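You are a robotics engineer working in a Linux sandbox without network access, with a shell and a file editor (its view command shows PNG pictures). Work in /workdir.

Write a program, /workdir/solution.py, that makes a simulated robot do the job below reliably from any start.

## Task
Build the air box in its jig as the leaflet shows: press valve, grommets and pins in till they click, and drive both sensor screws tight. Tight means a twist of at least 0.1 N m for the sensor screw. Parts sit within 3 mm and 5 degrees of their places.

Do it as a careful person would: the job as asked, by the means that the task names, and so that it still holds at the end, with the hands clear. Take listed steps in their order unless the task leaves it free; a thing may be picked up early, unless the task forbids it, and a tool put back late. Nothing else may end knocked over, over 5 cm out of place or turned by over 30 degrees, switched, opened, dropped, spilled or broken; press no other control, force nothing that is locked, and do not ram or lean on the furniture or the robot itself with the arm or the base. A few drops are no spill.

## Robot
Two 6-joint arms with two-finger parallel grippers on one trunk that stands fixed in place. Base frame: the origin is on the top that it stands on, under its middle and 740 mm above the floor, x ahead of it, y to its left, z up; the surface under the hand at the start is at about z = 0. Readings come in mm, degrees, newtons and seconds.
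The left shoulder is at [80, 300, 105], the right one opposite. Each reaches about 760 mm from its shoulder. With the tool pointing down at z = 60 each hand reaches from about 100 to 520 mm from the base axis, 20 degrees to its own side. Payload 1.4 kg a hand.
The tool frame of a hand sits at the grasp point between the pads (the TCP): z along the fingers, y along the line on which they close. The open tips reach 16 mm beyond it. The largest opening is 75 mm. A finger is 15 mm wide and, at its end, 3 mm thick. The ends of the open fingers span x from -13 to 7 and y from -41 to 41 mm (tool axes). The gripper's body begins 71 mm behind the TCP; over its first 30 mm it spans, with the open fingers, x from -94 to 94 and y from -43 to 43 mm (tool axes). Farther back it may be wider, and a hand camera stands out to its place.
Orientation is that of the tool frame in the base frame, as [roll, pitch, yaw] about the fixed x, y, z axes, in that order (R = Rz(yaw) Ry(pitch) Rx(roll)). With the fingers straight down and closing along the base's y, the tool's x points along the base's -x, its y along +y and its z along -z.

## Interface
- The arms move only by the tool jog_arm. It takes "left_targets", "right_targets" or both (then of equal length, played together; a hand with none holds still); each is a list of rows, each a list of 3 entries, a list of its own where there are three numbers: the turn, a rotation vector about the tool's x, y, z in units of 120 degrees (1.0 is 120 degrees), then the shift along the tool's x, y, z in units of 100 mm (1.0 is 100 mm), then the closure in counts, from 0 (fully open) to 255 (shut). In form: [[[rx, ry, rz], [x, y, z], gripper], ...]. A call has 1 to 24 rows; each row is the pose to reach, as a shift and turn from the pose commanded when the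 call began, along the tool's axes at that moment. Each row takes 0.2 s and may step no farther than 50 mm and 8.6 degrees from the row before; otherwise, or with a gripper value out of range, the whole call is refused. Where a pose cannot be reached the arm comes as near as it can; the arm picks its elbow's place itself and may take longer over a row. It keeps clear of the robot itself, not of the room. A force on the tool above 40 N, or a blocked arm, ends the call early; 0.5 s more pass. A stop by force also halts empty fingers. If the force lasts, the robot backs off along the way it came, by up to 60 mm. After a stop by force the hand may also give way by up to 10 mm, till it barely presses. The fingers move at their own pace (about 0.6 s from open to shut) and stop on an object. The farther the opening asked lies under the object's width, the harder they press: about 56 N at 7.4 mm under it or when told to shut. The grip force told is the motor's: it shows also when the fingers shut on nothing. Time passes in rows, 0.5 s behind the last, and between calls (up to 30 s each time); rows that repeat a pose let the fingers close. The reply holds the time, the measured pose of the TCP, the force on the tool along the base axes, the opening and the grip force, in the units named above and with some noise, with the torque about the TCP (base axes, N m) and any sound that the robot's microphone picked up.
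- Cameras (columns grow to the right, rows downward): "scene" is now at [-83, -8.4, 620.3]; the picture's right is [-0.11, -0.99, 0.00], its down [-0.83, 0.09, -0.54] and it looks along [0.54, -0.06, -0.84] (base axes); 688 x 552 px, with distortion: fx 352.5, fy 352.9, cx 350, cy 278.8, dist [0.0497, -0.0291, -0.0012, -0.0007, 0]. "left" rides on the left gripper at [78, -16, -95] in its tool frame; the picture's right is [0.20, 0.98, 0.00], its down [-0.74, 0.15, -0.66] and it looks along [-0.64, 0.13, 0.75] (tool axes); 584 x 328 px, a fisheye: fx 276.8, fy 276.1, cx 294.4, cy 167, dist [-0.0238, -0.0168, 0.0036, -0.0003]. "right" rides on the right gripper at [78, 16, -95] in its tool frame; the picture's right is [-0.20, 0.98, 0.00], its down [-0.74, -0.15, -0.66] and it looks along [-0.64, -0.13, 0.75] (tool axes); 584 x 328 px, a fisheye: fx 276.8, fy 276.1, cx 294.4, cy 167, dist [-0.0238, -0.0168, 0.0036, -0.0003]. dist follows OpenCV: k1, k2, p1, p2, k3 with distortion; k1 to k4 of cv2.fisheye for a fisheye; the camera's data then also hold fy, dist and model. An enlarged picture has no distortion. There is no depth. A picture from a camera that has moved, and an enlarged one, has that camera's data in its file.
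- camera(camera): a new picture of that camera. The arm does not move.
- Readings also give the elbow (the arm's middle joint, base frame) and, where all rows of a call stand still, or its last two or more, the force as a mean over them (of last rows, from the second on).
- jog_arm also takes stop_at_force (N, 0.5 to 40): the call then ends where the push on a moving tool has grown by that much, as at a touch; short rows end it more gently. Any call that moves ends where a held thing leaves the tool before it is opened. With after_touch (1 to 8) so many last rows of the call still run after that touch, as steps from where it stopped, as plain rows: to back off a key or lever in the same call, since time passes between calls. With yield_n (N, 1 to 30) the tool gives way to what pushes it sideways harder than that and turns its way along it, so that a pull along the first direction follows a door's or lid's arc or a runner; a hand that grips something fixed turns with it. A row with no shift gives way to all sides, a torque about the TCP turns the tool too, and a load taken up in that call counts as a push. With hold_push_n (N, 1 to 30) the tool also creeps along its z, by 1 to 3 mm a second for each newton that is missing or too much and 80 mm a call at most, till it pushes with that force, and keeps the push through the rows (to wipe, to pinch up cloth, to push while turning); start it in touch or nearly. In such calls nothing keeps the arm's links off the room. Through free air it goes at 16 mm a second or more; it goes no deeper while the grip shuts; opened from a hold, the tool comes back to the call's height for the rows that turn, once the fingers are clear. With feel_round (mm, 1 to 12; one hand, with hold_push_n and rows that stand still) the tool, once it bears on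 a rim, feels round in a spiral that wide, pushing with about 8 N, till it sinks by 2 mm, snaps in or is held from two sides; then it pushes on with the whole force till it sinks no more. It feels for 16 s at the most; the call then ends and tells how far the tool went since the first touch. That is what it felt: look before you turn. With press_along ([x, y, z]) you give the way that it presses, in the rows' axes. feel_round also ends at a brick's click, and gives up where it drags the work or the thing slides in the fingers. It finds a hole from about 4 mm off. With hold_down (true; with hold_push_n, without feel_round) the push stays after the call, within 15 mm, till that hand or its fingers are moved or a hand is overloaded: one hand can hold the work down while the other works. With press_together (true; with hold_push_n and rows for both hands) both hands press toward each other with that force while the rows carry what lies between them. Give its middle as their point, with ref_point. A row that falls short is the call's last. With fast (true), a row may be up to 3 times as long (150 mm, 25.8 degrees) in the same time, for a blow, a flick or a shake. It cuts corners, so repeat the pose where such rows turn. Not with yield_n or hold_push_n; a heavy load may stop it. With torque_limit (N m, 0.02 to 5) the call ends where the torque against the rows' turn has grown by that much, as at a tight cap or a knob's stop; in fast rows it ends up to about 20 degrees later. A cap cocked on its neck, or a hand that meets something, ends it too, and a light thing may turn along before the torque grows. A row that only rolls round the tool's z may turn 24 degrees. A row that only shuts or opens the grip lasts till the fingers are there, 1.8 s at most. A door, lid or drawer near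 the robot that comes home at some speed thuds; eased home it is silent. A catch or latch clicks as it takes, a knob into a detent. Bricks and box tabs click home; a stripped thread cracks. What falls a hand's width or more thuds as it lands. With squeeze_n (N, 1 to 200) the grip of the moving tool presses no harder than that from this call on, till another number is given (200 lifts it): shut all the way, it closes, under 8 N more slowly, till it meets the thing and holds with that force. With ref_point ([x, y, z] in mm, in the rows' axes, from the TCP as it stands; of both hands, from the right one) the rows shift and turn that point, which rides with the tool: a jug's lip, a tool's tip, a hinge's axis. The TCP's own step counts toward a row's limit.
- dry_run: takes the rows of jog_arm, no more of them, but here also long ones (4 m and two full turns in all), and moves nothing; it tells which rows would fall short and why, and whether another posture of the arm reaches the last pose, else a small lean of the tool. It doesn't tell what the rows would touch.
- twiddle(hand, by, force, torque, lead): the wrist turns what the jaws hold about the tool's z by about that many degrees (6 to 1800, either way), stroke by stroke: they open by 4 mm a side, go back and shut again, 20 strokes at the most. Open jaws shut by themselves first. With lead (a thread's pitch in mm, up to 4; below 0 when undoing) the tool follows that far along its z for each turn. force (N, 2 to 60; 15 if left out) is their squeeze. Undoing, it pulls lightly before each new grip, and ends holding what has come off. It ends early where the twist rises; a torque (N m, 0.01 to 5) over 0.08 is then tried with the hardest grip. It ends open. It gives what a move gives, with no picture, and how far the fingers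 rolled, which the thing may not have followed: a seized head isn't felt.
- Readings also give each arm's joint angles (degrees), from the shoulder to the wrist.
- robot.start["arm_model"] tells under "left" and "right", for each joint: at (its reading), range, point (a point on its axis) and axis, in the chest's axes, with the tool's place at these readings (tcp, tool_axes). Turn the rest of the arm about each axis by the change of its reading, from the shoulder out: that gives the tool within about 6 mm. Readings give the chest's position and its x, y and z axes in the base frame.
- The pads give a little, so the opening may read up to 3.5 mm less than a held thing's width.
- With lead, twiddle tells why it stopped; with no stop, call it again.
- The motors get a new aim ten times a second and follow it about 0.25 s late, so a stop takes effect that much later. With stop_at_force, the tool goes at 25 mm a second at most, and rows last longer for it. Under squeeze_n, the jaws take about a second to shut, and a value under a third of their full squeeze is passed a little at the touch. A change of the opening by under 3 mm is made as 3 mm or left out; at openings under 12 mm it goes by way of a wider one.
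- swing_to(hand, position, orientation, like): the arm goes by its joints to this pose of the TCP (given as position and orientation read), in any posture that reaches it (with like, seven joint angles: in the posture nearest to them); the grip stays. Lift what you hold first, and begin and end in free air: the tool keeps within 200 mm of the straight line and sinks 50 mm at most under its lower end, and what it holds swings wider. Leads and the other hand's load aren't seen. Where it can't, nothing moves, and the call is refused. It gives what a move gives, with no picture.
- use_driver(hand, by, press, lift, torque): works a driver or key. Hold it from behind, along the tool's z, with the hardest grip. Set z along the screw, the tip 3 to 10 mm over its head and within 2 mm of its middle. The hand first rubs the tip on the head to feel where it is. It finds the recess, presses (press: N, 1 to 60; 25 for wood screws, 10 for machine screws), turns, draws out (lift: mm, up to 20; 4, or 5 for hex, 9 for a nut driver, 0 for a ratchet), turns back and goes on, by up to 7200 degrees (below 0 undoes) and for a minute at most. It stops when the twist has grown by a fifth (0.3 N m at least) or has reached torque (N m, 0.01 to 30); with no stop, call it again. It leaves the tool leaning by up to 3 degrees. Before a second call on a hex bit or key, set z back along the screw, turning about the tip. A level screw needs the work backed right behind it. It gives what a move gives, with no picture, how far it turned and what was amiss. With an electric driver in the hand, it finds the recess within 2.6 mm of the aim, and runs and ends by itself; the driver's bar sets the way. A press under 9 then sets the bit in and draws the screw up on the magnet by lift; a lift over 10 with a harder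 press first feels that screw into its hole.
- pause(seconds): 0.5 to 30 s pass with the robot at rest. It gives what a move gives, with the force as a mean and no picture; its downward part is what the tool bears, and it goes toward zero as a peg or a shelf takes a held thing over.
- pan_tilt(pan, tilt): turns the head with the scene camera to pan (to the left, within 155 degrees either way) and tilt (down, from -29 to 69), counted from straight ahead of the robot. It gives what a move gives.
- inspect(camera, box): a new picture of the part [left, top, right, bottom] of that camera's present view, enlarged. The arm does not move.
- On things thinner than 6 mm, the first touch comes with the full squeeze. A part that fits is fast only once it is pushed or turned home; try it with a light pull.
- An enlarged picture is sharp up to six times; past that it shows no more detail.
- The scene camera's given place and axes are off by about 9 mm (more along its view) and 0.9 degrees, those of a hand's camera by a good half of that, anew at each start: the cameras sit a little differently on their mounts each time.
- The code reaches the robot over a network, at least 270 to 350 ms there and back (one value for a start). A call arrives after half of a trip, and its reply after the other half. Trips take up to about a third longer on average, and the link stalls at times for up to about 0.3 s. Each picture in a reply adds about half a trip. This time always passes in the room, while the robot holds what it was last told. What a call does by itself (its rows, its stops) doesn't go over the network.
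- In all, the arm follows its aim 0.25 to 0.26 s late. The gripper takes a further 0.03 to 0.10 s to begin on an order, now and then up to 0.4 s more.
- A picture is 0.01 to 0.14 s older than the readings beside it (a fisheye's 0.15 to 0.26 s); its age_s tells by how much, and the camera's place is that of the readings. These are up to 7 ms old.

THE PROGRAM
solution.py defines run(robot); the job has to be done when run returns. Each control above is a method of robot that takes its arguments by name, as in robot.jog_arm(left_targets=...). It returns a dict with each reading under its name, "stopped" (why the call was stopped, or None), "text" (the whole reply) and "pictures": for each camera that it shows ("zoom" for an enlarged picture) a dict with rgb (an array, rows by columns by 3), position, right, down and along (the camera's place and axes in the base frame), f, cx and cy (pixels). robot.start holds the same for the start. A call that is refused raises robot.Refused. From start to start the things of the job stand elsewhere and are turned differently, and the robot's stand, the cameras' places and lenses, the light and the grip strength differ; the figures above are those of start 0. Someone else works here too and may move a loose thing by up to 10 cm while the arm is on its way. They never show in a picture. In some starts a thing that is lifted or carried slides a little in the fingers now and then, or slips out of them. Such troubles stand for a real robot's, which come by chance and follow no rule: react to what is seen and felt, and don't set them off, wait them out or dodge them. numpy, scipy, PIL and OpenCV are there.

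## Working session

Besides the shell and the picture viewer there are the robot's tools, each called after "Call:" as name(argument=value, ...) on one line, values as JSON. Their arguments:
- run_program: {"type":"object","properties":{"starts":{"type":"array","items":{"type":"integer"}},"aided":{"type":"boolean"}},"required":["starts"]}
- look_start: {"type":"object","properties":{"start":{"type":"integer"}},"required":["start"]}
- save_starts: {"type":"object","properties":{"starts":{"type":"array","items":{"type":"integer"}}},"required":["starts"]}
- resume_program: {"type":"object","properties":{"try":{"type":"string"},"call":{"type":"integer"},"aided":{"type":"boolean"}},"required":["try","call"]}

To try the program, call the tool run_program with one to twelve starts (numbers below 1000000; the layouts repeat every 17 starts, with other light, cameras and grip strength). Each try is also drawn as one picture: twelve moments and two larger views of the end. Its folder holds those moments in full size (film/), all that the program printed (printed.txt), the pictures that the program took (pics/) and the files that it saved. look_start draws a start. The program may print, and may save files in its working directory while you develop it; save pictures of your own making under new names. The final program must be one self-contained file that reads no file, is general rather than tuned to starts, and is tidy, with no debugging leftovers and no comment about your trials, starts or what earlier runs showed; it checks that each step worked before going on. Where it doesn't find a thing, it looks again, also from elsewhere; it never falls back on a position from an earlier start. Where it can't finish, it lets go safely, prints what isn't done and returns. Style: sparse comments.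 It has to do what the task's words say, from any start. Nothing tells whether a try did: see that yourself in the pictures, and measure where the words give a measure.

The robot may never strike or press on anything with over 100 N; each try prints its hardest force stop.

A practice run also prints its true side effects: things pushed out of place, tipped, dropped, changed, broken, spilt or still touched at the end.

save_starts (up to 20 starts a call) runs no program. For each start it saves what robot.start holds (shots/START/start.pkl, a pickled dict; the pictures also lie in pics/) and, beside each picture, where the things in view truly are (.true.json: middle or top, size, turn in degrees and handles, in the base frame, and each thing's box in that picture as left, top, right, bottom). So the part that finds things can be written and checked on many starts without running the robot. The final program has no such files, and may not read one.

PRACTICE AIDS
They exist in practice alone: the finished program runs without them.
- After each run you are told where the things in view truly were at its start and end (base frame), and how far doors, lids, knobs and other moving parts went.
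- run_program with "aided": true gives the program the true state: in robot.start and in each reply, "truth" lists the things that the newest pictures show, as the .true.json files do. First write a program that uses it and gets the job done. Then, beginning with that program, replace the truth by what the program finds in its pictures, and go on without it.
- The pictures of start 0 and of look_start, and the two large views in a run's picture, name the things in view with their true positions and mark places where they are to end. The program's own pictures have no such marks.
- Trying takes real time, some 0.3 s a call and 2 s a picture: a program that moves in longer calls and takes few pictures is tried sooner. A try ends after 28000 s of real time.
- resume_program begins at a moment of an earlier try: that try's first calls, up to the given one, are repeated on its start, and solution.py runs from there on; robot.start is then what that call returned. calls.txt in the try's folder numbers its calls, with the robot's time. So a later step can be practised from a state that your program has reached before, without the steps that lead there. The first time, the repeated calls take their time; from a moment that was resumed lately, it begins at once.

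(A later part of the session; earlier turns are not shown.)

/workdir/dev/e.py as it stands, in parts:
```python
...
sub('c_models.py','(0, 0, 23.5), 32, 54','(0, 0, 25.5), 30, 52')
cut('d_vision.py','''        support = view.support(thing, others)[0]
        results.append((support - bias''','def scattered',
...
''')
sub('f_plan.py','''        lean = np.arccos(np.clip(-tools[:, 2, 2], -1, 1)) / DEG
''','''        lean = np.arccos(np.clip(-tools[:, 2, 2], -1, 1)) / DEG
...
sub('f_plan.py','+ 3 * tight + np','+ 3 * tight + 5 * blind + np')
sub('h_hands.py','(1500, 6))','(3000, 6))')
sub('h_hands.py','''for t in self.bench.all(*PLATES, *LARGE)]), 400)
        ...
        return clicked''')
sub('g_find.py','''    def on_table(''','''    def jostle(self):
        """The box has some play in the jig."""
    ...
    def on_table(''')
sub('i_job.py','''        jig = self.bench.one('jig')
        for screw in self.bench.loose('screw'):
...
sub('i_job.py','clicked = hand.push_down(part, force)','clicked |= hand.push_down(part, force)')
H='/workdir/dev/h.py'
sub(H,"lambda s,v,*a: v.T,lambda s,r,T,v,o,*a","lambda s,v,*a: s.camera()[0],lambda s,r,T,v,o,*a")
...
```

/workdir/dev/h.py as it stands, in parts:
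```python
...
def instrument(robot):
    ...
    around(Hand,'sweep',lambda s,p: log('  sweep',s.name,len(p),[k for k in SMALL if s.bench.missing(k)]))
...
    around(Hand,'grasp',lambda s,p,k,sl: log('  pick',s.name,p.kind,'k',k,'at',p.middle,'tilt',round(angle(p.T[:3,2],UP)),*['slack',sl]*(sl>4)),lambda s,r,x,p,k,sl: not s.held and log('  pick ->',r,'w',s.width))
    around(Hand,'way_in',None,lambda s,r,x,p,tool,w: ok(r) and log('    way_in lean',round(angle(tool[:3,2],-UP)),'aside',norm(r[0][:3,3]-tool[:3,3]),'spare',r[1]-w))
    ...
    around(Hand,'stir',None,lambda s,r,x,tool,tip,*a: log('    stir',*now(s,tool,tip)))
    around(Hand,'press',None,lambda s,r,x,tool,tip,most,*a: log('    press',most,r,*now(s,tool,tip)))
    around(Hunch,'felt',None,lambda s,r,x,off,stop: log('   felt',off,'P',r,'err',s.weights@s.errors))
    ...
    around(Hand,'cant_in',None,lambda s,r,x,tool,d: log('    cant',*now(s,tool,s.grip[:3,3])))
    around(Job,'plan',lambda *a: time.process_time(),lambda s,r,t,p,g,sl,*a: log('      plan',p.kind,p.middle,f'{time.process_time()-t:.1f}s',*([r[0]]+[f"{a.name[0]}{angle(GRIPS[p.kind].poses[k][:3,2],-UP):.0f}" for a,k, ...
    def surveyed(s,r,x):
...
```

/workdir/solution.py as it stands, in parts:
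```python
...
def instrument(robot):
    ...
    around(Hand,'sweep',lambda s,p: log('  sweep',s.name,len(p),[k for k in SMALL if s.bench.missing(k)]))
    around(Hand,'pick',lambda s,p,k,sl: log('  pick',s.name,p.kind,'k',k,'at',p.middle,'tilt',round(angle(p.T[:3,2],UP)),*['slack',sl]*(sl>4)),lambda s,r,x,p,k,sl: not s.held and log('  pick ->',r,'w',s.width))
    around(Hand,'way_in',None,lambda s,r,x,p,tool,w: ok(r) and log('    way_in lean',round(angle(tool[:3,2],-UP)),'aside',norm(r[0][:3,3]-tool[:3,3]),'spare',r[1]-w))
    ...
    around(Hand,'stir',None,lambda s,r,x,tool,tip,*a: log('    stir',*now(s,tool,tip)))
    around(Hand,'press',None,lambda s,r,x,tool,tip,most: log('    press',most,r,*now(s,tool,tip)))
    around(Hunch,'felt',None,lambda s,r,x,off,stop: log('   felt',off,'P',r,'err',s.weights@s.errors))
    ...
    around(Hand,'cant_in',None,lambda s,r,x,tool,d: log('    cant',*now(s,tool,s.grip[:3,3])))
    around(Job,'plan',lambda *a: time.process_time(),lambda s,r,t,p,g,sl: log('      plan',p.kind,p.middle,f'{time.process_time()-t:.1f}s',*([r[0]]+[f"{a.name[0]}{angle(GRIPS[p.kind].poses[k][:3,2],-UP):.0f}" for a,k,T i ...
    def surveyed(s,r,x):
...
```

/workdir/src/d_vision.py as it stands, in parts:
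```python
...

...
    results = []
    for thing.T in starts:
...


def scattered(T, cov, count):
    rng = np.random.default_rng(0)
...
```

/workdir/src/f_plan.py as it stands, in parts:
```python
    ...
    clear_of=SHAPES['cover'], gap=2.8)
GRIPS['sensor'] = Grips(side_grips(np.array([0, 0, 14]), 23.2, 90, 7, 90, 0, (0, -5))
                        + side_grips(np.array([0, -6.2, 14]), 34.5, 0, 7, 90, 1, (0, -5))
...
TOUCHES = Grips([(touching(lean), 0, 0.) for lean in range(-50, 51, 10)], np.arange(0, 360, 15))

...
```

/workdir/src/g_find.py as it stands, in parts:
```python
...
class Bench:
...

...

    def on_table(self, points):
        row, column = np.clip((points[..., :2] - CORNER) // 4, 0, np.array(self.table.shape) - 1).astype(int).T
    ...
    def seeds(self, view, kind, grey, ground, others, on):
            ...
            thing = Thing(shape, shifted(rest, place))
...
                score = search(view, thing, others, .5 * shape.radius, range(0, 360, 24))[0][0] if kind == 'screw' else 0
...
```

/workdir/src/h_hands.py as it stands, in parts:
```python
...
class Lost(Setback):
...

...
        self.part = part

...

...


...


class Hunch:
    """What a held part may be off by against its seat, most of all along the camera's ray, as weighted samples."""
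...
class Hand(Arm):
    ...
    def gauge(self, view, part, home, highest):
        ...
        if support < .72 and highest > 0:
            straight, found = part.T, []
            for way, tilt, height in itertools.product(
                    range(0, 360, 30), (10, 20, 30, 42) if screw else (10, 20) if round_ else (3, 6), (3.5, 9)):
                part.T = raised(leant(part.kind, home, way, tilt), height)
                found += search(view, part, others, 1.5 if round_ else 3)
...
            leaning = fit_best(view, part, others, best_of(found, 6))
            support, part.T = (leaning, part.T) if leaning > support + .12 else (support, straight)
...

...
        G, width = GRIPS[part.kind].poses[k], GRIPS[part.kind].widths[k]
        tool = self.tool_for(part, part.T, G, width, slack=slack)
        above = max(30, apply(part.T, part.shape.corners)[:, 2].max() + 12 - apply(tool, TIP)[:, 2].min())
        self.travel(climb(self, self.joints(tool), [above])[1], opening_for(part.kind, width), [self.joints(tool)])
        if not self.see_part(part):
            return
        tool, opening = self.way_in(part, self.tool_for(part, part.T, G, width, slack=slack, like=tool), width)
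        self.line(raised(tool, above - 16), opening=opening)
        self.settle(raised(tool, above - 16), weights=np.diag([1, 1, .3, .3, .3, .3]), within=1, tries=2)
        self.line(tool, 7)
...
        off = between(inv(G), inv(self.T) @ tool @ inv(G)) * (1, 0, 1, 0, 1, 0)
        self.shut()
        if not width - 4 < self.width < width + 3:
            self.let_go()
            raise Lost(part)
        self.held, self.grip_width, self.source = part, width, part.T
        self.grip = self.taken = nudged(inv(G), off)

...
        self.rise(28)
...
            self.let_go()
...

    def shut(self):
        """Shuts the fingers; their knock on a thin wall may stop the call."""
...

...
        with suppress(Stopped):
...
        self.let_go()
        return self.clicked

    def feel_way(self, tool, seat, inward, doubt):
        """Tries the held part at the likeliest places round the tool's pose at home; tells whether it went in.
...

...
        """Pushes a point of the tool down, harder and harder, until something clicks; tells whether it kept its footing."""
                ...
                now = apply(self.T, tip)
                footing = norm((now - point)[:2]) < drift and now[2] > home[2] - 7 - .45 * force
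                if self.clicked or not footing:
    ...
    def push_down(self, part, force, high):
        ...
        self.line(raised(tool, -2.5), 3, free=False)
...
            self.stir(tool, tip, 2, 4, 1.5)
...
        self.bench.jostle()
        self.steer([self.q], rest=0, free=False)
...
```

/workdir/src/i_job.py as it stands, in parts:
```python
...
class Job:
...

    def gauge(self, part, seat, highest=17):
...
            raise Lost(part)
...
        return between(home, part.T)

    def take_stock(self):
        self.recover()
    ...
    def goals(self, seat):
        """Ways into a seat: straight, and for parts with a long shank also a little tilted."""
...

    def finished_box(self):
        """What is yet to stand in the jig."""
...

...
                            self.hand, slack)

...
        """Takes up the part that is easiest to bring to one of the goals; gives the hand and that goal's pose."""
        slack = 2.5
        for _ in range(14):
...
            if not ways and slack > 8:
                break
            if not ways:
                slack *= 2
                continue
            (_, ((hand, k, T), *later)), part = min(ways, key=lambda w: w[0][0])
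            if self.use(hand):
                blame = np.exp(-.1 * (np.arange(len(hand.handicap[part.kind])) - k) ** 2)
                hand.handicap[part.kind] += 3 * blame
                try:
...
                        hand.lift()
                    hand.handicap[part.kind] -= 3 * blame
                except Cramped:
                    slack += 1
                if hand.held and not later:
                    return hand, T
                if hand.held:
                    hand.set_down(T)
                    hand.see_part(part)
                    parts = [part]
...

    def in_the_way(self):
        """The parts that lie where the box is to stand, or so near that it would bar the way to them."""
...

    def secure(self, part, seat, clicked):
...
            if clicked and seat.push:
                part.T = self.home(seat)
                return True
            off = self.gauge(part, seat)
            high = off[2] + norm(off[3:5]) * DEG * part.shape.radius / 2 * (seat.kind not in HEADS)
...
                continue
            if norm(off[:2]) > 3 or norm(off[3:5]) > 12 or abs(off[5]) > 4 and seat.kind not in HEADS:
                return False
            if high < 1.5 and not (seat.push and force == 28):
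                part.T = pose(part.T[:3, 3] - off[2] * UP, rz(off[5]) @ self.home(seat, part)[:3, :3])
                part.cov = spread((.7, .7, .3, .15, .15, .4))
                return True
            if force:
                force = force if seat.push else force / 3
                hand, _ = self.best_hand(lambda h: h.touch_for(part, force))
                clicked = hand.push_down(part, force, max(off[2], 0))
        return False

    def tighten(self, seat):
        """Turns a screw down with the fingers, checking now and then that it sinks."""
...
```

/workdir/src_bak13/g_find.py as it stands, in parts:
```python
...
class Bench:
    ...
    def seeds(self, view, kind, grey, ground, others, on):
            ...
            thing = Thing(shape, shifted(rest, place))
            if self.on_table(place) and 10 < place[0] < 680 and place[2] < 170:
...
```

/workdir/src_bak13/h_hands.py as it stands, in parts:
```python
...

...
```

```bash
cd /workdir/dev; cat > _e.py <<'E'
from ed import *
f='h_hands.py'
sub(f,"""    def __init__(self, part):
        super().__init__(f'the {part.kind} is not where it was')
""","""    def __init__(self, part, trouble='is not where it was'):
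        super().__init__(f'the {part.kind} {trouble}')
""")
cut(f,"    def pick(self, part, k, slack):","    def shut(self):",'''    def grasp(self, part, k, slack):
        """Takes hold of a part by its k-th grip, unless it turns out to lie otherwise than planned."""
        G, width = GRIPS[part.kind].poses[k], GRIPS[part.kind].widths[k]
        tool = self.tool_for(part, part.T, G, width, slack=slack)
        above = max(30, apply(part.T, part.shape.corners)[:, 2].max() + 12 - apply(tool, TIP)[:, 2].min())
        self.travel(climb(self, self.joints(tool), [above])[1], opening_for(part.kind, width), [self.joints(tool)])
        if not self.see_part(part):
            return
        tool, opening = self.way_in(part, self.tool_for(part, part.T, G, width, slack=slack, like=tool), width)
        self.line(raised(tool, above - 16), opening=opening)
        self.settle(raised(tool, above - 16), weights=np.diag([1, 1, .3, .3, .3, .3]), within=1, tries=2)
        self.line(tool, 7)
        for within, tries in ((0, 0), (1, 2), (2.5, 2)):
            if self.settle(tool, weights=np.diag([1, 1, 1, .3, .3, .3]), within=within, tries=tries) > 9:
                self.rise(above)
                raise Cramped(f'the fingers do not get round the {part.kind}')
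        off = between(inv(G), inv(self.T) @ tool @ inv(G)) * (1, 0, 1, 0, 1, 0)
        self.shut()
        if not width - 4 < self.width < width + 3:
            self.let_go()
            raise Lost(part)
        self.held, self.grip_width, self.source = part, width, part.T
        self.grip = self.taken = nudged(inv(G), off)

    def lift(self):
        """Lifts the held part, but puts it back if the box comes up with it."""
        part, tool = self.held, self.T
        self.rise(28)
        view = self.look()
        if part.kind in HEADS and self.source[2, 3] > 22 and self.bench.box_is_off(view, self.around()):
            self.line(tool, 4, free=False)
            self.let_go()
            raise Setback(f'the {part.kind} sticks in the box')

''')
sub(f,'''    def feel_way(self, tool, seat, inward, doubt):''','''    def set_right(self, seat, home):
        """Stands the held part upright in the seat in which it leans, presses it and lets go; tells whether it clicked."""
        T, self.sounds = self.T @ self.grip, ''
        tool = pose(home[:3, 3], turn_onto(T[:3, 2], UP) @ T[:3, :3]) @ inv(self.grip)
        head = apply(self.grip, TOPS[seat.kind])
        with suppress(Stopped):
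            self.line(raised(tool, T[2, 3] - home[2, 3]), 1.5, free=False,
                      push=wind_up(self.frames(self.q), -3 * unit(T[:3, 2] * (1, 1, 0)), apply(self.T, head)))
            self.line(raised(tool, T[2, 3] - home[2, 3]), free=False)
            self.press(tool, head, 21)
        self.let_go()
        return self.clicked

    def feel_way(self, tool, seat, inward, doubt):''')
sub(f,"""        self.stir(tool, tip, 2, 4, 1.5)
        self.press(raised(tool, -high - 1), tip, force)
""","""        if part.kind != 'pin' or high > 7.5:
            self.stir(tool, tip, 2, 4, 1.5)
        self.press(raised(tool, -high - 1), tip, force, 5)
""")
sub(f,"def press(self, tool, tip, most):","def press(self, tool, tip, most, drift=9):")
sub(f,"norm((now - point)[:2]) < 9 and","norm((now - point)[:2]) < drift and")
sub(f,"""            lever = carried(-tip[:3, 3])
            part.cov = lever @ spread((.7, .7, 2, 4, 4, .1) if round_ else (2, 2, 3, 4, 4, 2)) @ lever.T
""","""            part.cov = leaning_doubt(part)
""")
sub(f,"""            straight, found, tip = part.T, [], pose(part.shape.corners[:, 2].min() * UP)
""","""            straight, found = part.T, []
""")
sub(f,"raised(home @ tip @ pose(R=rot(rz(way) @ (tilt, 0, 0))) @ inv(tip), height)","raised(leant(part.kind, home, way, tilt), height)")
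sub(f,'''class Hunch:''','''def leant(kind, T, way, tilt):
    """A part's pose T, tilted about its lower end."""
    tip = pose(SHAPES[kind].corners[:, 2].min() * UP)
    return T @ tip @ pose(R=rot(rz(way) @ (tilt, 0, 0))) @ inv(tip)


def leaning_doubt(part):
    lever = carried(-part.shape.corners[:, 2].min() * UP)
    return lever @ spread((.7, .7, 2, 4, 4, .1) if part.kind in HEADS else (2, 2, 3, 4, 4, 2)) @ lever.T


class Hunch:''')
f='d_vision.py'
sub(f,'''def scattered(''','''def fit_both(views, thing, others, starts):
    """Refines a thing from each of these poses and keeps the one that two pictures together bear out best."""
    results = []
    for thing.T in starts:
        refine([(view, thing) for view in views], [thing], others)
        results.append((sum(view.support(thing, others)[0] for view in views), thing.T))
    thing.T = best_of(results, 1)[0]


def scattered(''')
f='g_find.py'
sub(f,'''    def on_table(self, points):''','''    def box_is_off(self, view, others):
        """Whether a picture that ought to show the box in its jig doesn't."""
        scores = [view.support(t, others, 2.5) for t in self.fitted if t.kind in ('housing', 'cover')]
        return max((support for support, count in scores if count > 60), default=1) < .45

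    def on_table(self, points):''')
sub(f,"if self.on_table(place) and 10 < place[0] < 680 and place[2] < 170:","if self.on_table(place) and 10 < place[0] < 680 and place[2] < 170 and norm(np.abs(place[:2]) - (60, 300)) < 670:")
f='f_plan.py'
sub(f,"""GRIPS['sensor'] = Grips(side_grips(np.array([0, 0, 14]), 23.2, 90, 7, 90, 0, (0, -5))
                        + side_grips(np.array([0, -6.2, 14]), 34.5, 0, 7, 90, 1, (0, -5)))
""","""GRIPS['sensor'] = Grips(side_grips(np.array([0, 0, 14]), 23.2, 90, 7, 90, 0, (0, -5))
                        + side_grips(np.array([0, -6.2, 14]), 34.5, 0, 7, 90, 1, (0, -5))
                        + [(pose(R=rx(180)) @ T, width, cost) for width, turn in ((13.8, 90), (12, 0))
                           for T, _, cost in side_grips(np.array([0, 0, 15]), width, turn, 5, 75, 5)])
""")
f='i_job.py'
cut(f,"    def gauge(self, part, seat, highest=17):","    def take_stock",'''    def gauge(self, part, seat, highest=17):
        """How far a part is off its seat, as a nudge. A pin, and what doesn't stand straight, is looked at from two sides."""
        views, found = [], []
        while len(views) < 2 and (not found or part.kind == 'pin' or angle(part.T[:3, 2], UP) > 8):
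            hand = self.watch(part, [view.T[:3, 3] for view in views])
            views.append(hand.look(part, near=part.middle if part.kind in SMALL else None))
            if hand.gauge(views[-1], part, home := self.home(seat, part), highest):
                found.append(part.T)
        if not found:
            raise Lost(part)
        if len(found) == 2 and seat.push:
            part.cov = leaning_doubt(part)
            fit_both(views, part, self.bench.things, found + [raised(leant(part.kind, home, way, 15), 4) for way in range(0, 360, 45)])
        return between(home, part.T)

''')
cut(f,"        home, tip = self.home(seat), pose(","    def finished_box",'''        home, ways = self.home(seat), range(0, 360, 45) if seat.kind in ('pin', 'screw') else ()
        return [(0, home, seat.push, seat.lift)] + [(9, leant(seat.kind, home, way, 6), seat.push, seat.lift) for way in ways]

''')
cut(f,"    def plan(self, part, goals, slack):","    def in_the_way",'''    def plan(self, part, goals, slack, in_place):
        return cheapest_way(self.hands, part.kind, part.T, goals, [] if in_place else self.stops(part), self.bench.ground(part),
                            self.hand, slack)

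    def fetch(self, parts, goals, in_place=False):
        """Takes up the part that is easiest to bring to one of the goals; gives the hand and that goal's pose."""
        slack = 2.5
        for _ in range(14):
            ways = [(way, part) for part in parts if (way := self.plan(part, goals(), slack, in_place))]
            if not ways and slack > 8:
                break
            if not ways:
                slack *= 2
                continue
            (_, ((hand, k, T), *later)), part = min(ways, key=lambda w: w[0][0])
            if self.use(hand):
                blame = np.exp(-.1 * (np.arange(len(hand.handicap[part.kind])) - k) ** 2)
                hand.handicap[part.kind] += 3 * blame
                try:
                    hand.grasp(part, k, slack + 1)
                    if hand.held and not in_place:
                        hand.lift()
                    hand.handicap[part.kind] -= 3 * blame
                except Cramped:
                    slack += 1
                if hand.held and not later:
                    return hand, T
                if hand.held:
                    hand.set_down(T)
                    hand.see_part(part)
                    parts = [part]
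        self.bench.mistakes.append(parts[0].middle)
        raise Lost(parts[0], 'cannot be got at')

''')
cut(f,"    def secure(self, part, seat, clicked):","    def tighten",'''    def secure(self, part, seat, clicked):
        """Presses a part unless it has clicked, is seen to be home or is out of its seat; tells whether it is home."""
        for force in (28, 28, 36, 44, 0):
            if clicked and seat.push:
                part.T = self.home(seat)
                return True
            off = self.gauge(part, seat)
            high = off[2] + norm(off[3:5]) * DEG * part.shape.radius / 2 * (seat.kind not in HEADS)
            if seat.push and force and norm(off[3:5]) > 7 and norm(off[:2]) < 6:
                hand, home = self.fetch([part], lambda: [(0, self.home(seat), 21, 5)], in_place=True)
                clicked = hand.set_right(seat, home)
                continue
            if norm(off[:2]) > 3 or norm(off[3:5]) > 12 or abs(off[5]) > 4 and seat.kind not in HEADS:
                return False
            if high < 1.5 and not (seat.push and force == 28):
                part.T = pose(part.T[:3, 3] - off[2] * UP, rz(off[5]) @ self.home(seat, part)[:3, :3])
                part.cov = spread((.7, .7, .3, .15, .15, .4))
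                return True
            if force:
                force = force if seat.push else force / 3
                hand, _ = self.best_hand(lambda h: h.touch_for(part, force))
                clicked = hand.push_down(part, force, max(off[2], 0))
        return False

''')
h='/workdir/dev/h.py'
sub(h,"around(Hand,'pick',","around(Hand,'set_right',lambda s,seat,home: log('  set_right',seat.kind,between(home,s.T@s.grip)),lambda s,r,*a: log('  set_right ->',r))\n    around(Job,'gauge',None,lambda s,r,x,p,*a: log('  gauged',p.kind,r,tr(p)))\n    around(Hand,'grasp',")
sub(h,"lambda s,r,x,tool,tip,most: log(","lambda s,r,x,tool,tip,most,*a: log(")
sub(h,"lambda s,r,t,p,g,sl: log(","lambda s,r,t,p,g,sl,*a: log(")
E
python3 _e.py && cat > _t.py <<'E'
from h import *
import time
for run,a,b in (('041_start206',451,455),('041_start214',455,459),('041_start207',418,422)):
    views=[];found=[]
    for n in (a,b):
        h,v=restore(run,n); cover=h.bench.one('cover')
        homes=[cover.T@pose(s.at) for s in SEATS if s.kind=='pin']
        part=min(h.bench.loose('pin'),key=lambda p:norm(p.middle-cover.middle)); home=min(homes,key=lambda T:norm(T[:3,3]-part.middle))
        h.locate(v,h.around(),(part,)); ok=h.gauge(v,part,home,17); views.append(v); found.append(part.T); print(run,n,ok,between(home,part.T),tr(part))
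    t=time.time(); part.cov=leaning_doubt(part)
    fit_both(views,part,h.bench.things,found+[raised(leant('pin',home,w,15),4) for w in range(0,360,45)])
    print('   both',between(home,part.T),tr(part),[round(v.support(part,h.bench.things)[0],2) for v in views],time.time()-t)
for run,n in (('041_start214',471),('041_start214',462),('041_start214',501),('041_start206',531),('041_start206',678),('041_start206',436),('041_start205',671),('041_start213',266),('041_start216',300)):
    h,v=restore(run,n); h.locate(v,h.around()); print(run,n,h.bench.box_is_off(v,h.around()),[(t.kind,*np.round(v.support(t,h.around(),2.5),2).tolist()) for t in h.bench.fitted if t.kind in('housing','cover')])
E
python3 _t.py
```

```text
041_start206 451 True [ 2.25  1.74  4.58 -9.44  2.01 -0.24] TRUE-est [-1.1 -0.3 -0.3] tilt 16/10
041_start206 455 True [-0.27 -0.16  9.1  -1.11 -0.   -0.  ] TRUE-est [1.4 1.3 -4.9] tilt 16/1
   both [ 2.49  1.56  4.19 -9.5   1.76 -0.2 ] TRUE-est [-1.3 -0.2 -0.0] tilt 16/10 [0.82, 0.83] 0.22416925430297852
041_start214 455 True [ 2.22 -1.43  4.01  8.29 14.93 -0.11] TRUE-est [-0.9 -0.2 0.6] tilt 18/17
041_start214 459 True [ 2.66 -1.79  4.17  3.01  9.09 -0.19] TRUE-est [-1.5 0.4 0.5] tilt 18/10
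   both [ 2.3  -1.41  4.05  8.18 15.08 -0.14] TRUE-est [-1.0 -0.1 0.6] tilt 18/17 [0.96, 0.96] 0.23769307136535645
041_start207 418 True [ 0.4   0.5   3.13 -0.82  0.59  0.  ] TRUE-est [-0.1 0.3 0.4] tilt 1/1
041_start207 422 True [-0.17  0.4   4.35 -0.53 -0.11  0.  ] TRUE-est [0.5 0.4 -0.8] tilt 1/1
   both [ 0.76  0.88  3.01 -1.1   0.31  0.01] TRUE-est [-0.4 -0.1 0.5] tilt 1/1 [0.91, 0.88] 0.2324068546295166
041_start214 471 True [('housing', 0.35, 125.0), ('cover', 0.23, 427.0)]
041_start214 462 False [('housing', 0.82, 156.0), ('cover', 0.9, 481.0)]
041_start214 501 True [('housing', 0.12, 109.0), ('cover', 0.28, 384.0)]
041_start206 531 True [('housing', 0.01, 180.0), ('cover', 0.02, 512.0)]
041_start206 678 True [('housing', 0.16, 113.0), ('cover', 0.09, 221.0)]
041_start206 436 False [('housing', 0.8, 129.0), ('cover', 0.75, 208.0)]
041_start205 671 False [('cover', 0.77, 336.0), ('housing', 0.77, 37.0)]
041_start213 266 False [('housing', 0.61, 211.0)]
041_start216 300 False [('housing', 0.6, 263.0)]
```

```bash
cd /workdir && ls && wc -l src/*.py && cat build.sh && ls runs | tail -20
```

```text
build.sh
dev
lg.sh
mk.sh
mont.py
mos
ov.sh
pics
runs
shots
sl.sh
solution.py
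src
src_bak12
src_bak13
start0
tr.py
   104 src/a_geom.py
   145 src/b_shape.py
   183 src/c_models.py
   255 src/d_vision.py
   354 src/e_arm.py
   386 src/f_plan.py
   317 src/g_find.py
   647 src/h_hands.py
   329 src/i_job.py
  2720 total
#!/bin/bash
# build.sh        : the final solution.py
# build.sh dev    : the same with the logging harness inlined (self-contained)
cd /workdir
if [ -z "$1" ]; then cat src/*.py > solution.py; exit; fi
python3 - <<'P'
import glob,re
src=''.join(open(f).read() for f in sorted(glob.glob('src/*.py')))
eng=open('dev/eng.py').read(); lay=open('dev/lay.py').read(); h=open('dev/h.py').read()
h=h.replace('from lay import *\n','')
h=h[:h.index('import glob as G')]+h[h.index('class _P('):]
h=h[:h.index('def load(')]+h[h.index('def verdict('):]
h=h[:h.index('def mosaic(')]+h[h.index('def main('):]
h=h.replace("            if i==0: mosaic(robot,job)\n",'').replace("    if cp: job,robot.n=load(robot,cp); first=int(os.path.basename(cp)[:-4])\n    else: job=Job(robot)\n","    job=Job(robot)\n")
h=h.replace('TRIES=[3]; LIMIT=[5400]','TRIES=[6]; LIMIT=[7400]')
head="import os,sys,types,json,pickle\nos.environ['OPENBLAS_NUM_THREADS']=os.environ['OMP_NUM_THREADS']='1'\n__name__='eng'\n"
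tail="\ndef run(robot):\n    m=sys.modules['eng']=types.ModuleType('eng'); m.__dict__.update(globals())\n    Seat.__module__='eng'\n    main(robot)\n"
open('solution.py','w').write(head+src+eng[eng.index('np.set_print'):]+''.join(l for l in lay.splitlines(True) if l.startswith(('NAMES','SHIFT')))+h+tail)
P
040_start208
040_start211
040_start213
040_start214
040_start216
040_start217
040_start218
040_start220
041_start204
041_start205
041_start206
041_start207
041_start208
041_start211
041_start213
041_start214
041_start216
041_start217
041_start218
041_start220
```

```bash
cd /workdir && cat src/i_job.py
```

```text
# ---------------------------------------------------------------- the job

class Job:
    def __init__(self, robot):
        self.bench = Bench(robot)
        self.hands = [Hand(robot, name, self.bench) for name in ('left', 'right')]
        self.hand, self.tried, self.seated = None, set(), {}

    def steps(self):
        return ([('find the parts', self.take_stock)]
                + [(f'fit the {seat.kind}', partial(self.fit, seat)) for seat in SEATS]
                + [('tighten a screw', partial(self.tighten, seat)) for seat in SEATS if seat.kind == 'screw'])

    def persist(self, step, tries=8):
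        """Does a step, starting afresh with a look at the bench whenever it goes wrong; tells whether it got done."""
        for attempt in range(tries):
            try:
                if attempt:
                    self.recover()
                    self.bench.survey()
                step()
                return True
            except Exception as setback:
                print('Setback:', setback)
                if isinstance(setback, Lost):
                    self.forget(setback.part)
        return False

    def forget(self, part):
        self.seated = {seat: p for seat, p in self.seated.items() if p is not part}
        self.bench.things = [t for t in self.bench.things if t is not part]
        self.bench.fitted = list(self.seated.values())

    def recover(self):
        """Puts down what is held and takes both arms away."""
        for hand in self.hands:
            if hand.held:
                self.put_away(hand)
            hand.park()

    def finish(self):
        """Leaves the hands empty and clear, whatever else went wrong."""
        for hand in self.hands:
            for _ in range(3):
                with suppress(Exception):
                    if hand.held:
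                        self.put_away(hand)
            for _ in range(3):
                with suppress(Exception):
                    hand.park()

    def put_away(self, hand):
        part = hand.held
        hand.rise(15)
        hand.look()
        ground, grips = self.bench.ground(part), Grips([(inv(hand.grip), hand.grip_width, 0.)], GRIPS[part.kind].angles)
        places = [(cost, T) for cost, T, _, _ in self.spots(part)]
        places += [(10, shifted(resting(part.kind, rz(yaw) @ part.T[:3, :3]), T[:3, 3] * (1, 1, 0)))
                   for _, T in places[::8] for yaw in (0, 45, -45, 90, -90)]
        if apply(hand.source, part.shape.corners)[:, 2].min() < 3:
            places.append((0 if part.kind in LARGE else 12, hand.source))
        if not places:
            raise Setback('no bare place on the bench')
        hand.set_down(min(places, key=lambda p: p[0] + norm(between(part.T, p[1])) / 200
                          + grip_costs(hand, part.kind, p[1], ground, grips=grips, slack=3).min())[1])

    def use(self, hand):
        """Clears the bench for this hand; tells whether it was ready for work."""
        self.hand = hand
        for other in self.hands:
            if other is not hand:
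                other.park()
        if hand.calibrated:
            return True
        hand.calibrate()
        return False

    def best_hand(self, option):
        """The hand with the cheapest (cost, plan), made ready, and its plan."""
        while True:
            (cost, plan), hand = min(((option(h), h) for h in self.hands), key=lambda o: o[0][0] + (o[1] is not self.hand))
            if not np.isfinite(cost):
                raise Setback('neither hand can get there')
            if self.use(hand):
                return hand, plan

    def watch(self, part, shunned=()):
        hand, q = self.best_hand(lambda h: h.vantage(part, shunned))
        hand.travel(q, 30)
        return hand

    def gauge(self, part, seat, highest=17):
        """How far a part is off its seat, as a nudge. A pin, and what doesn't stand straight, is looked at from two sides."""
        views, found = [], []
        while len(views) < 2 and (not found or part.kind == 'pin' or angle(part.T[:3, 2], UP) > 8):
            hand = self.watch(part, [view.T[:3, 3] for view in views])
            views.append(hand.look(part, near=part.middle if part.kind in SMALL else None))
            if hand.gauge(views[-1], part, home := self.home(seat, part), highest):
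                found.append(part.T)
        if not found:
            raise Lost(part)
        if len(found) == 2 and seat.push:
            part.cov = leaning_doubt(part)
            fit_both(views, part, self.bench.things, found + [raised(leant(part.kind, home, way, 15), 4) for way in range(0, 360, 45)])
        return between(home, part.T)

    def take_stock(self):
        self.recover()
        self.bench.survey()
        for screw in self.bench.loose('screw'):
            self.watch(screw).see_part(screw)

    def sweep(self, where):
        """Looks with the hands for missing parts, at the chosen ones of the points that are not plainly bare."""
        points = SPOTS[::3, ::3][~self.bench.mat[::3, ::3]]
        points = points[(points[:, 0] > 30) & (norm(np.abs(points[:, :2]) - (60, 300), axis=1) < 560)]
        points[:, 2] = self.bench.ground().height(points) + 6
        points = points[where(points) & (points[:, 2] < 30)]
        for hand in sorted(self.hands, key=lambda h: -h.side * self.bench.one('jig').T[1, 3]):
            if len(points) > 6 and any(map(self.bench.missing, SMALL)):
                self.use(hand)
                points = hand.sweep(points)

    def search_box(self, kind):
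        """Looks from close by for a part that has fallen into or onto the box."""
        top, shunned = [t for t in self.bench.fitted if t.kind in LARGE][-1], []
        while len(shunned) < 3 and not self.bench.loose(kind):
            hand = self.watch(top, shunned)
            view = hand.look()
            self.bench.find_small([view], hand.picture, hand.grey, hand.around()[-1:], on=top)
            shunned.append(view.T[:3, 3])

    def home(self, seat, part=None):
        """Where a part ends; the filter fits both ways round."""
        home = self.bench.one(seat.host).T @ pose(seat.at)
        return home @ pose(R=rz(180)) if part and part.kind == 'filter' and home[:3, 0] @ part.T[:3, 0] < 0 else home

    def goals(self, seat):
        """Ways into a seat: straight, and for parts with a long shank also a little tilted."""
        home, ways = self.home(seat), range(0, 360, 45) if seat.kind in ('pin', 'screw') else ()
        return [(0, home, seat.push, seat.lift)] + [(9, leant(seat.kind, home, way, 6), seat.push, seat.lift) for way in ways]

    def finished_box(self):
        """What is yet to stand in the jig."""
        things = {'jig': self.bench.one('jig')}
        for seat in SEATS:
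            things[seat.kind] = Thing(SHAPES[seat.kind], things[seat.host].T @ pose(seat.at), seat.kind)
        return [things[kind] for kind in (*LARGE, 'sensor')]

    def stops(self, part):
        ground, large = self.bench.ground(part, extra=self.finished_box()), part.kind in LARGE
        spots = free_spots(ground, self.bench.mat, 58 if large else part.shape.radius, self.hands,
                           self.bench.one('jig').T[:2, 3], 24 if large else 7)
        stops = stops_for(part.kind, spots)
        for turn, way, far in itertools.product((0, 90), range(0, 360, 45), (30, 60) * large):
            T = shifted(resting(part.kind, rz(heading(part.T[:3, 0]) + turn)), part.middle * (1, 1, 0) + rz(way)[:, 0] * far)
            stops.append((T, T))
        return [(release, rest) for release, rest in stops
                if ground.height(points := apply(rest, part.shape.points), 2).max() < 1 and self.bench.on_table(points).all()]

    def plan(self, part, goals, slack, in_place):
        return cheapest_way(self.hands, part.kind, part.T, goals, [] if in_place else self.stops(part), self.bench.ground(part),
                            self.hand, slack)

    def fetch(self, parts, goals, in_place=False):
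        """Takes up the part that is easiest to bring to one of the goals; gives the hand and that goal's pose."""
        slack = 2.5
        for _ in range(14):
            ways = [(way, part) for part in parts if (way := self.plan(part, goals(), slack, in_place))]
            if not ways and slack > 8:
                break
            if not ways:
                slack *= 2
                continue
            (_, ((hand, k, T), *later)), part = min(ways, key=lambda w: w[0][0])
            if self.use(hand):
                blame = np.exp(-.1 * (np.arange(len(hand.handicap[part.kind])) - k) ** 2)
                hand.handicap[part.kind] += 3 * blame
                try:
                    hand.grasp(part, k, slack + 1)
                    if hand.held and not in_place:
                        hand.lift()
                    hand.handicap[part.kind] -= 3 * blame
                except Cramped:
                    slack += 1
                if hand.held and not later:
                    return hand, T
                if hand.held:
                    hand.set_down(T)
                    hand.see_part(part)
                    parts = [part]
        self.bench.mistakes.append(parts[0].middle)
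        raise Lost(parts[0], 'cannot be got at')

    def in_the_way(self):
        """The parts that lie where the box is to stand, or so near that it would bar the way to them."""
        jig, box = self.bench.one('jig'), self.finished_box()
        for part in self.bench.loose('filter', 'cover'):
            if part.shape.distance(apply(inv(part.T) @ box[0].T, box[0].shape.points)).min() < 6:
                yield part
        for part in self.bench.loose(*SMALL):
            beside = np.abs(apply(inv(jig.T), part.middle)[:2]) - (148, 88)
            if np.all(beside < 8):
                yield part
            elif np.all(beside < 120):
                now, then = (min(grip_costs(hand, part.kind, part.T, ground, slack=2.5).min() for hand in self.hands)
                             for ground in (self.bench.ground(part), self.bench.ground(part, extra=box)))
                if then > now + 3:
                    yield part

    def make_room(self):
        self.sweep(lambda points: np.all(np.abs(apply(inv(self.bench.one('jig').T), points)[:, :2]) < (190, 130), 1))
        for part in list(self.in_the_way()):
            self.clear_away(part)

    def clear_away(self, part):
        hand, T = self.fetch([part], partial(self.spots, part))
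        hand.set_down(T)
        hand.see_part(part)

    def spots(self, part):
        return [(4 * (not np.allclose(release, rest)), release, 0, 30) for release, rest in self.stops(part)]

    def candidates(self, kind):
        """The loose parts of a kind, searched for if none is known."""
        if not self.bench.loose(kind):
            self.recover()
            self.bench.survey()
        if not self.bench.loose(kind) and kind in SMALL:
            if any(seat.kind == kind and seat not in self.seated for seat in self.tried):
                self.search_box(kind)
            self.sweep(lambda points: points[:, 0] < 660)
        if not self.bench.loose(kind):
            self.bench.mat[:] = False
            raise Setback(f'no {kind} is to be seen')
        return self.bench.loose(kind)

    def occupant(self, seat):
        """The part that an earlier attempt has left in a seat, if any."""
        part = Thing(SHAPES[seat.kind], self.home(seat), seat.kind)
        near = [t for t in self.bench.loose(seat.kind) if norm(t.middle - part.middle) < 25]
        if seat not in self.tried or not (near or self.bench.missing(seat.kind)):
            return None
        before = self.bench.things
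        self.bench.things = [t for t in before if t not in near] + [part]
        try:
            self.gauge(part, seat)
            return part
        except Lost:
            self.bench.things = before
            return near[0] if near else None

    def fit(self, seat):
        if seat in self.seated:
            return
        if seat.host != 'jig' and not self.bench.all(seat.host):
            raise Setback(f'the {seat.host} is missing')
        if seat.kind == 'housing' and seat not in self.tried:
            self.make_room()
        part = self.occupant(seat)
        for attempt in range(4):
            clicked = False
            if attempt or not part:
                if part and part.kind in HEADS:
                    self.clear_away(part)
                hand, goal = self.fetch([part] if part else self.candidates(seat.kind), partial(self.goals, seat))
                part = hand.held
                self.tried.add(seat)
                clicked = hand.insert(self.bench.one(seat.host), seat, goal)
            elif norm(between(self.home(seat), part.T)[:2]) > 6:
                continue
            if self.secure(part, seat, clicked):
                self.seated[seat] = part
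                return self.bench.fitted.append(part)
        raise Setback(f'the {seat.kind} is not home')

    def secure(self, part, seat, clicked):
        """Presses a part unless it has clicked, is seen to be home or is out of its seat; tells whether it is home."""
        for force in (28, 28, 36, 44, 0):
            if clicked and seat.push:
                part.T = self.home(seat)
                return True
            off = self.gauge(part, seat)
            high = off[2] + norm(off[3:5]) * DEG * part.shape.radius / 2 * (seat.kind not in HEADS)
            if seat.push and force and norm(off[3:5]) > 7 and norm(off[:2]) < 6:
                hand, home = self.fetch([part], lambda: [(0, self.home(seat), 21, 5)], in_place=True)
                clicked = hand.set_right(seat, home)
                continue
            if norm(off[:2]) > 3 or norm(off[3:5]) > 12 or abs(off[5]) > 4 and seat.kind not in HEADS:
                return False
            if high < 1.5 and not (seat.push and force == 28):
                part.T = pose(part.T[:3, 3] - off[2] * UP, rz(off[5]) @ self.home(seat, part)[:3, :3])
                part.cov = spread((.7, .7, .3, .15, .15, .4))
                return True
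            if force:
                force = force if seat.push else force / 3
                hand, _ = self.best_hand(lambda h: h.touch_for(part, force))
                clicked = hand.push_down(part, force, max(off[2], 0))
        return False

    def tighten(self, seat):
        """Turns a screw down with the fingers, checking now and then that it sinks."""
        self.fit(seat)
        screw, cover, hole, proud = self.seated[seat], self.bench.one('cover'), seat.at[:2], seat.at[2] - FLANGE
        height, push, firm, tight = between(self.home(seat), screw.T)[2] + proud, 5, .12, False
        for attempt in range(14):
            before, height = height, max(self.gauge(screw, seat, max(height, 1) + 1.5 - proud)[2] + proud, 0)
            if tight and height < 1.2:
                return
            if attempt and height > 5 and before - height < .3:
                push = min(push + 2, 12)
            if attempt and before < .6:
                firm = max(firm - .015, .09)
            foot, ground = apply(cover.T, (*hole, FLANGE)), self.bench.ground(screw)
            hand, tools = self.best_hand(lambda h: widest_stroke(h, foot, ground, 1.5 if height > 2.4 else 3))
            turn = 800 if height > 5 else 360 * height + (-300 if height > 2.4 else 500)
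            tight = hand.turn_screw(cover, hole, tools, height, turn, push, firm)
        raise Setback('the screw does not get tight')


def run(robot):
    job = Job(robot)
    steps = job.steps()
    while steps and job.persist(steps[0][1]):
        del steps[0]
    job.finish()
    print('Not done:', ', '.join(name for name, _ in steps)) if steps else print('The air box is built.')
```

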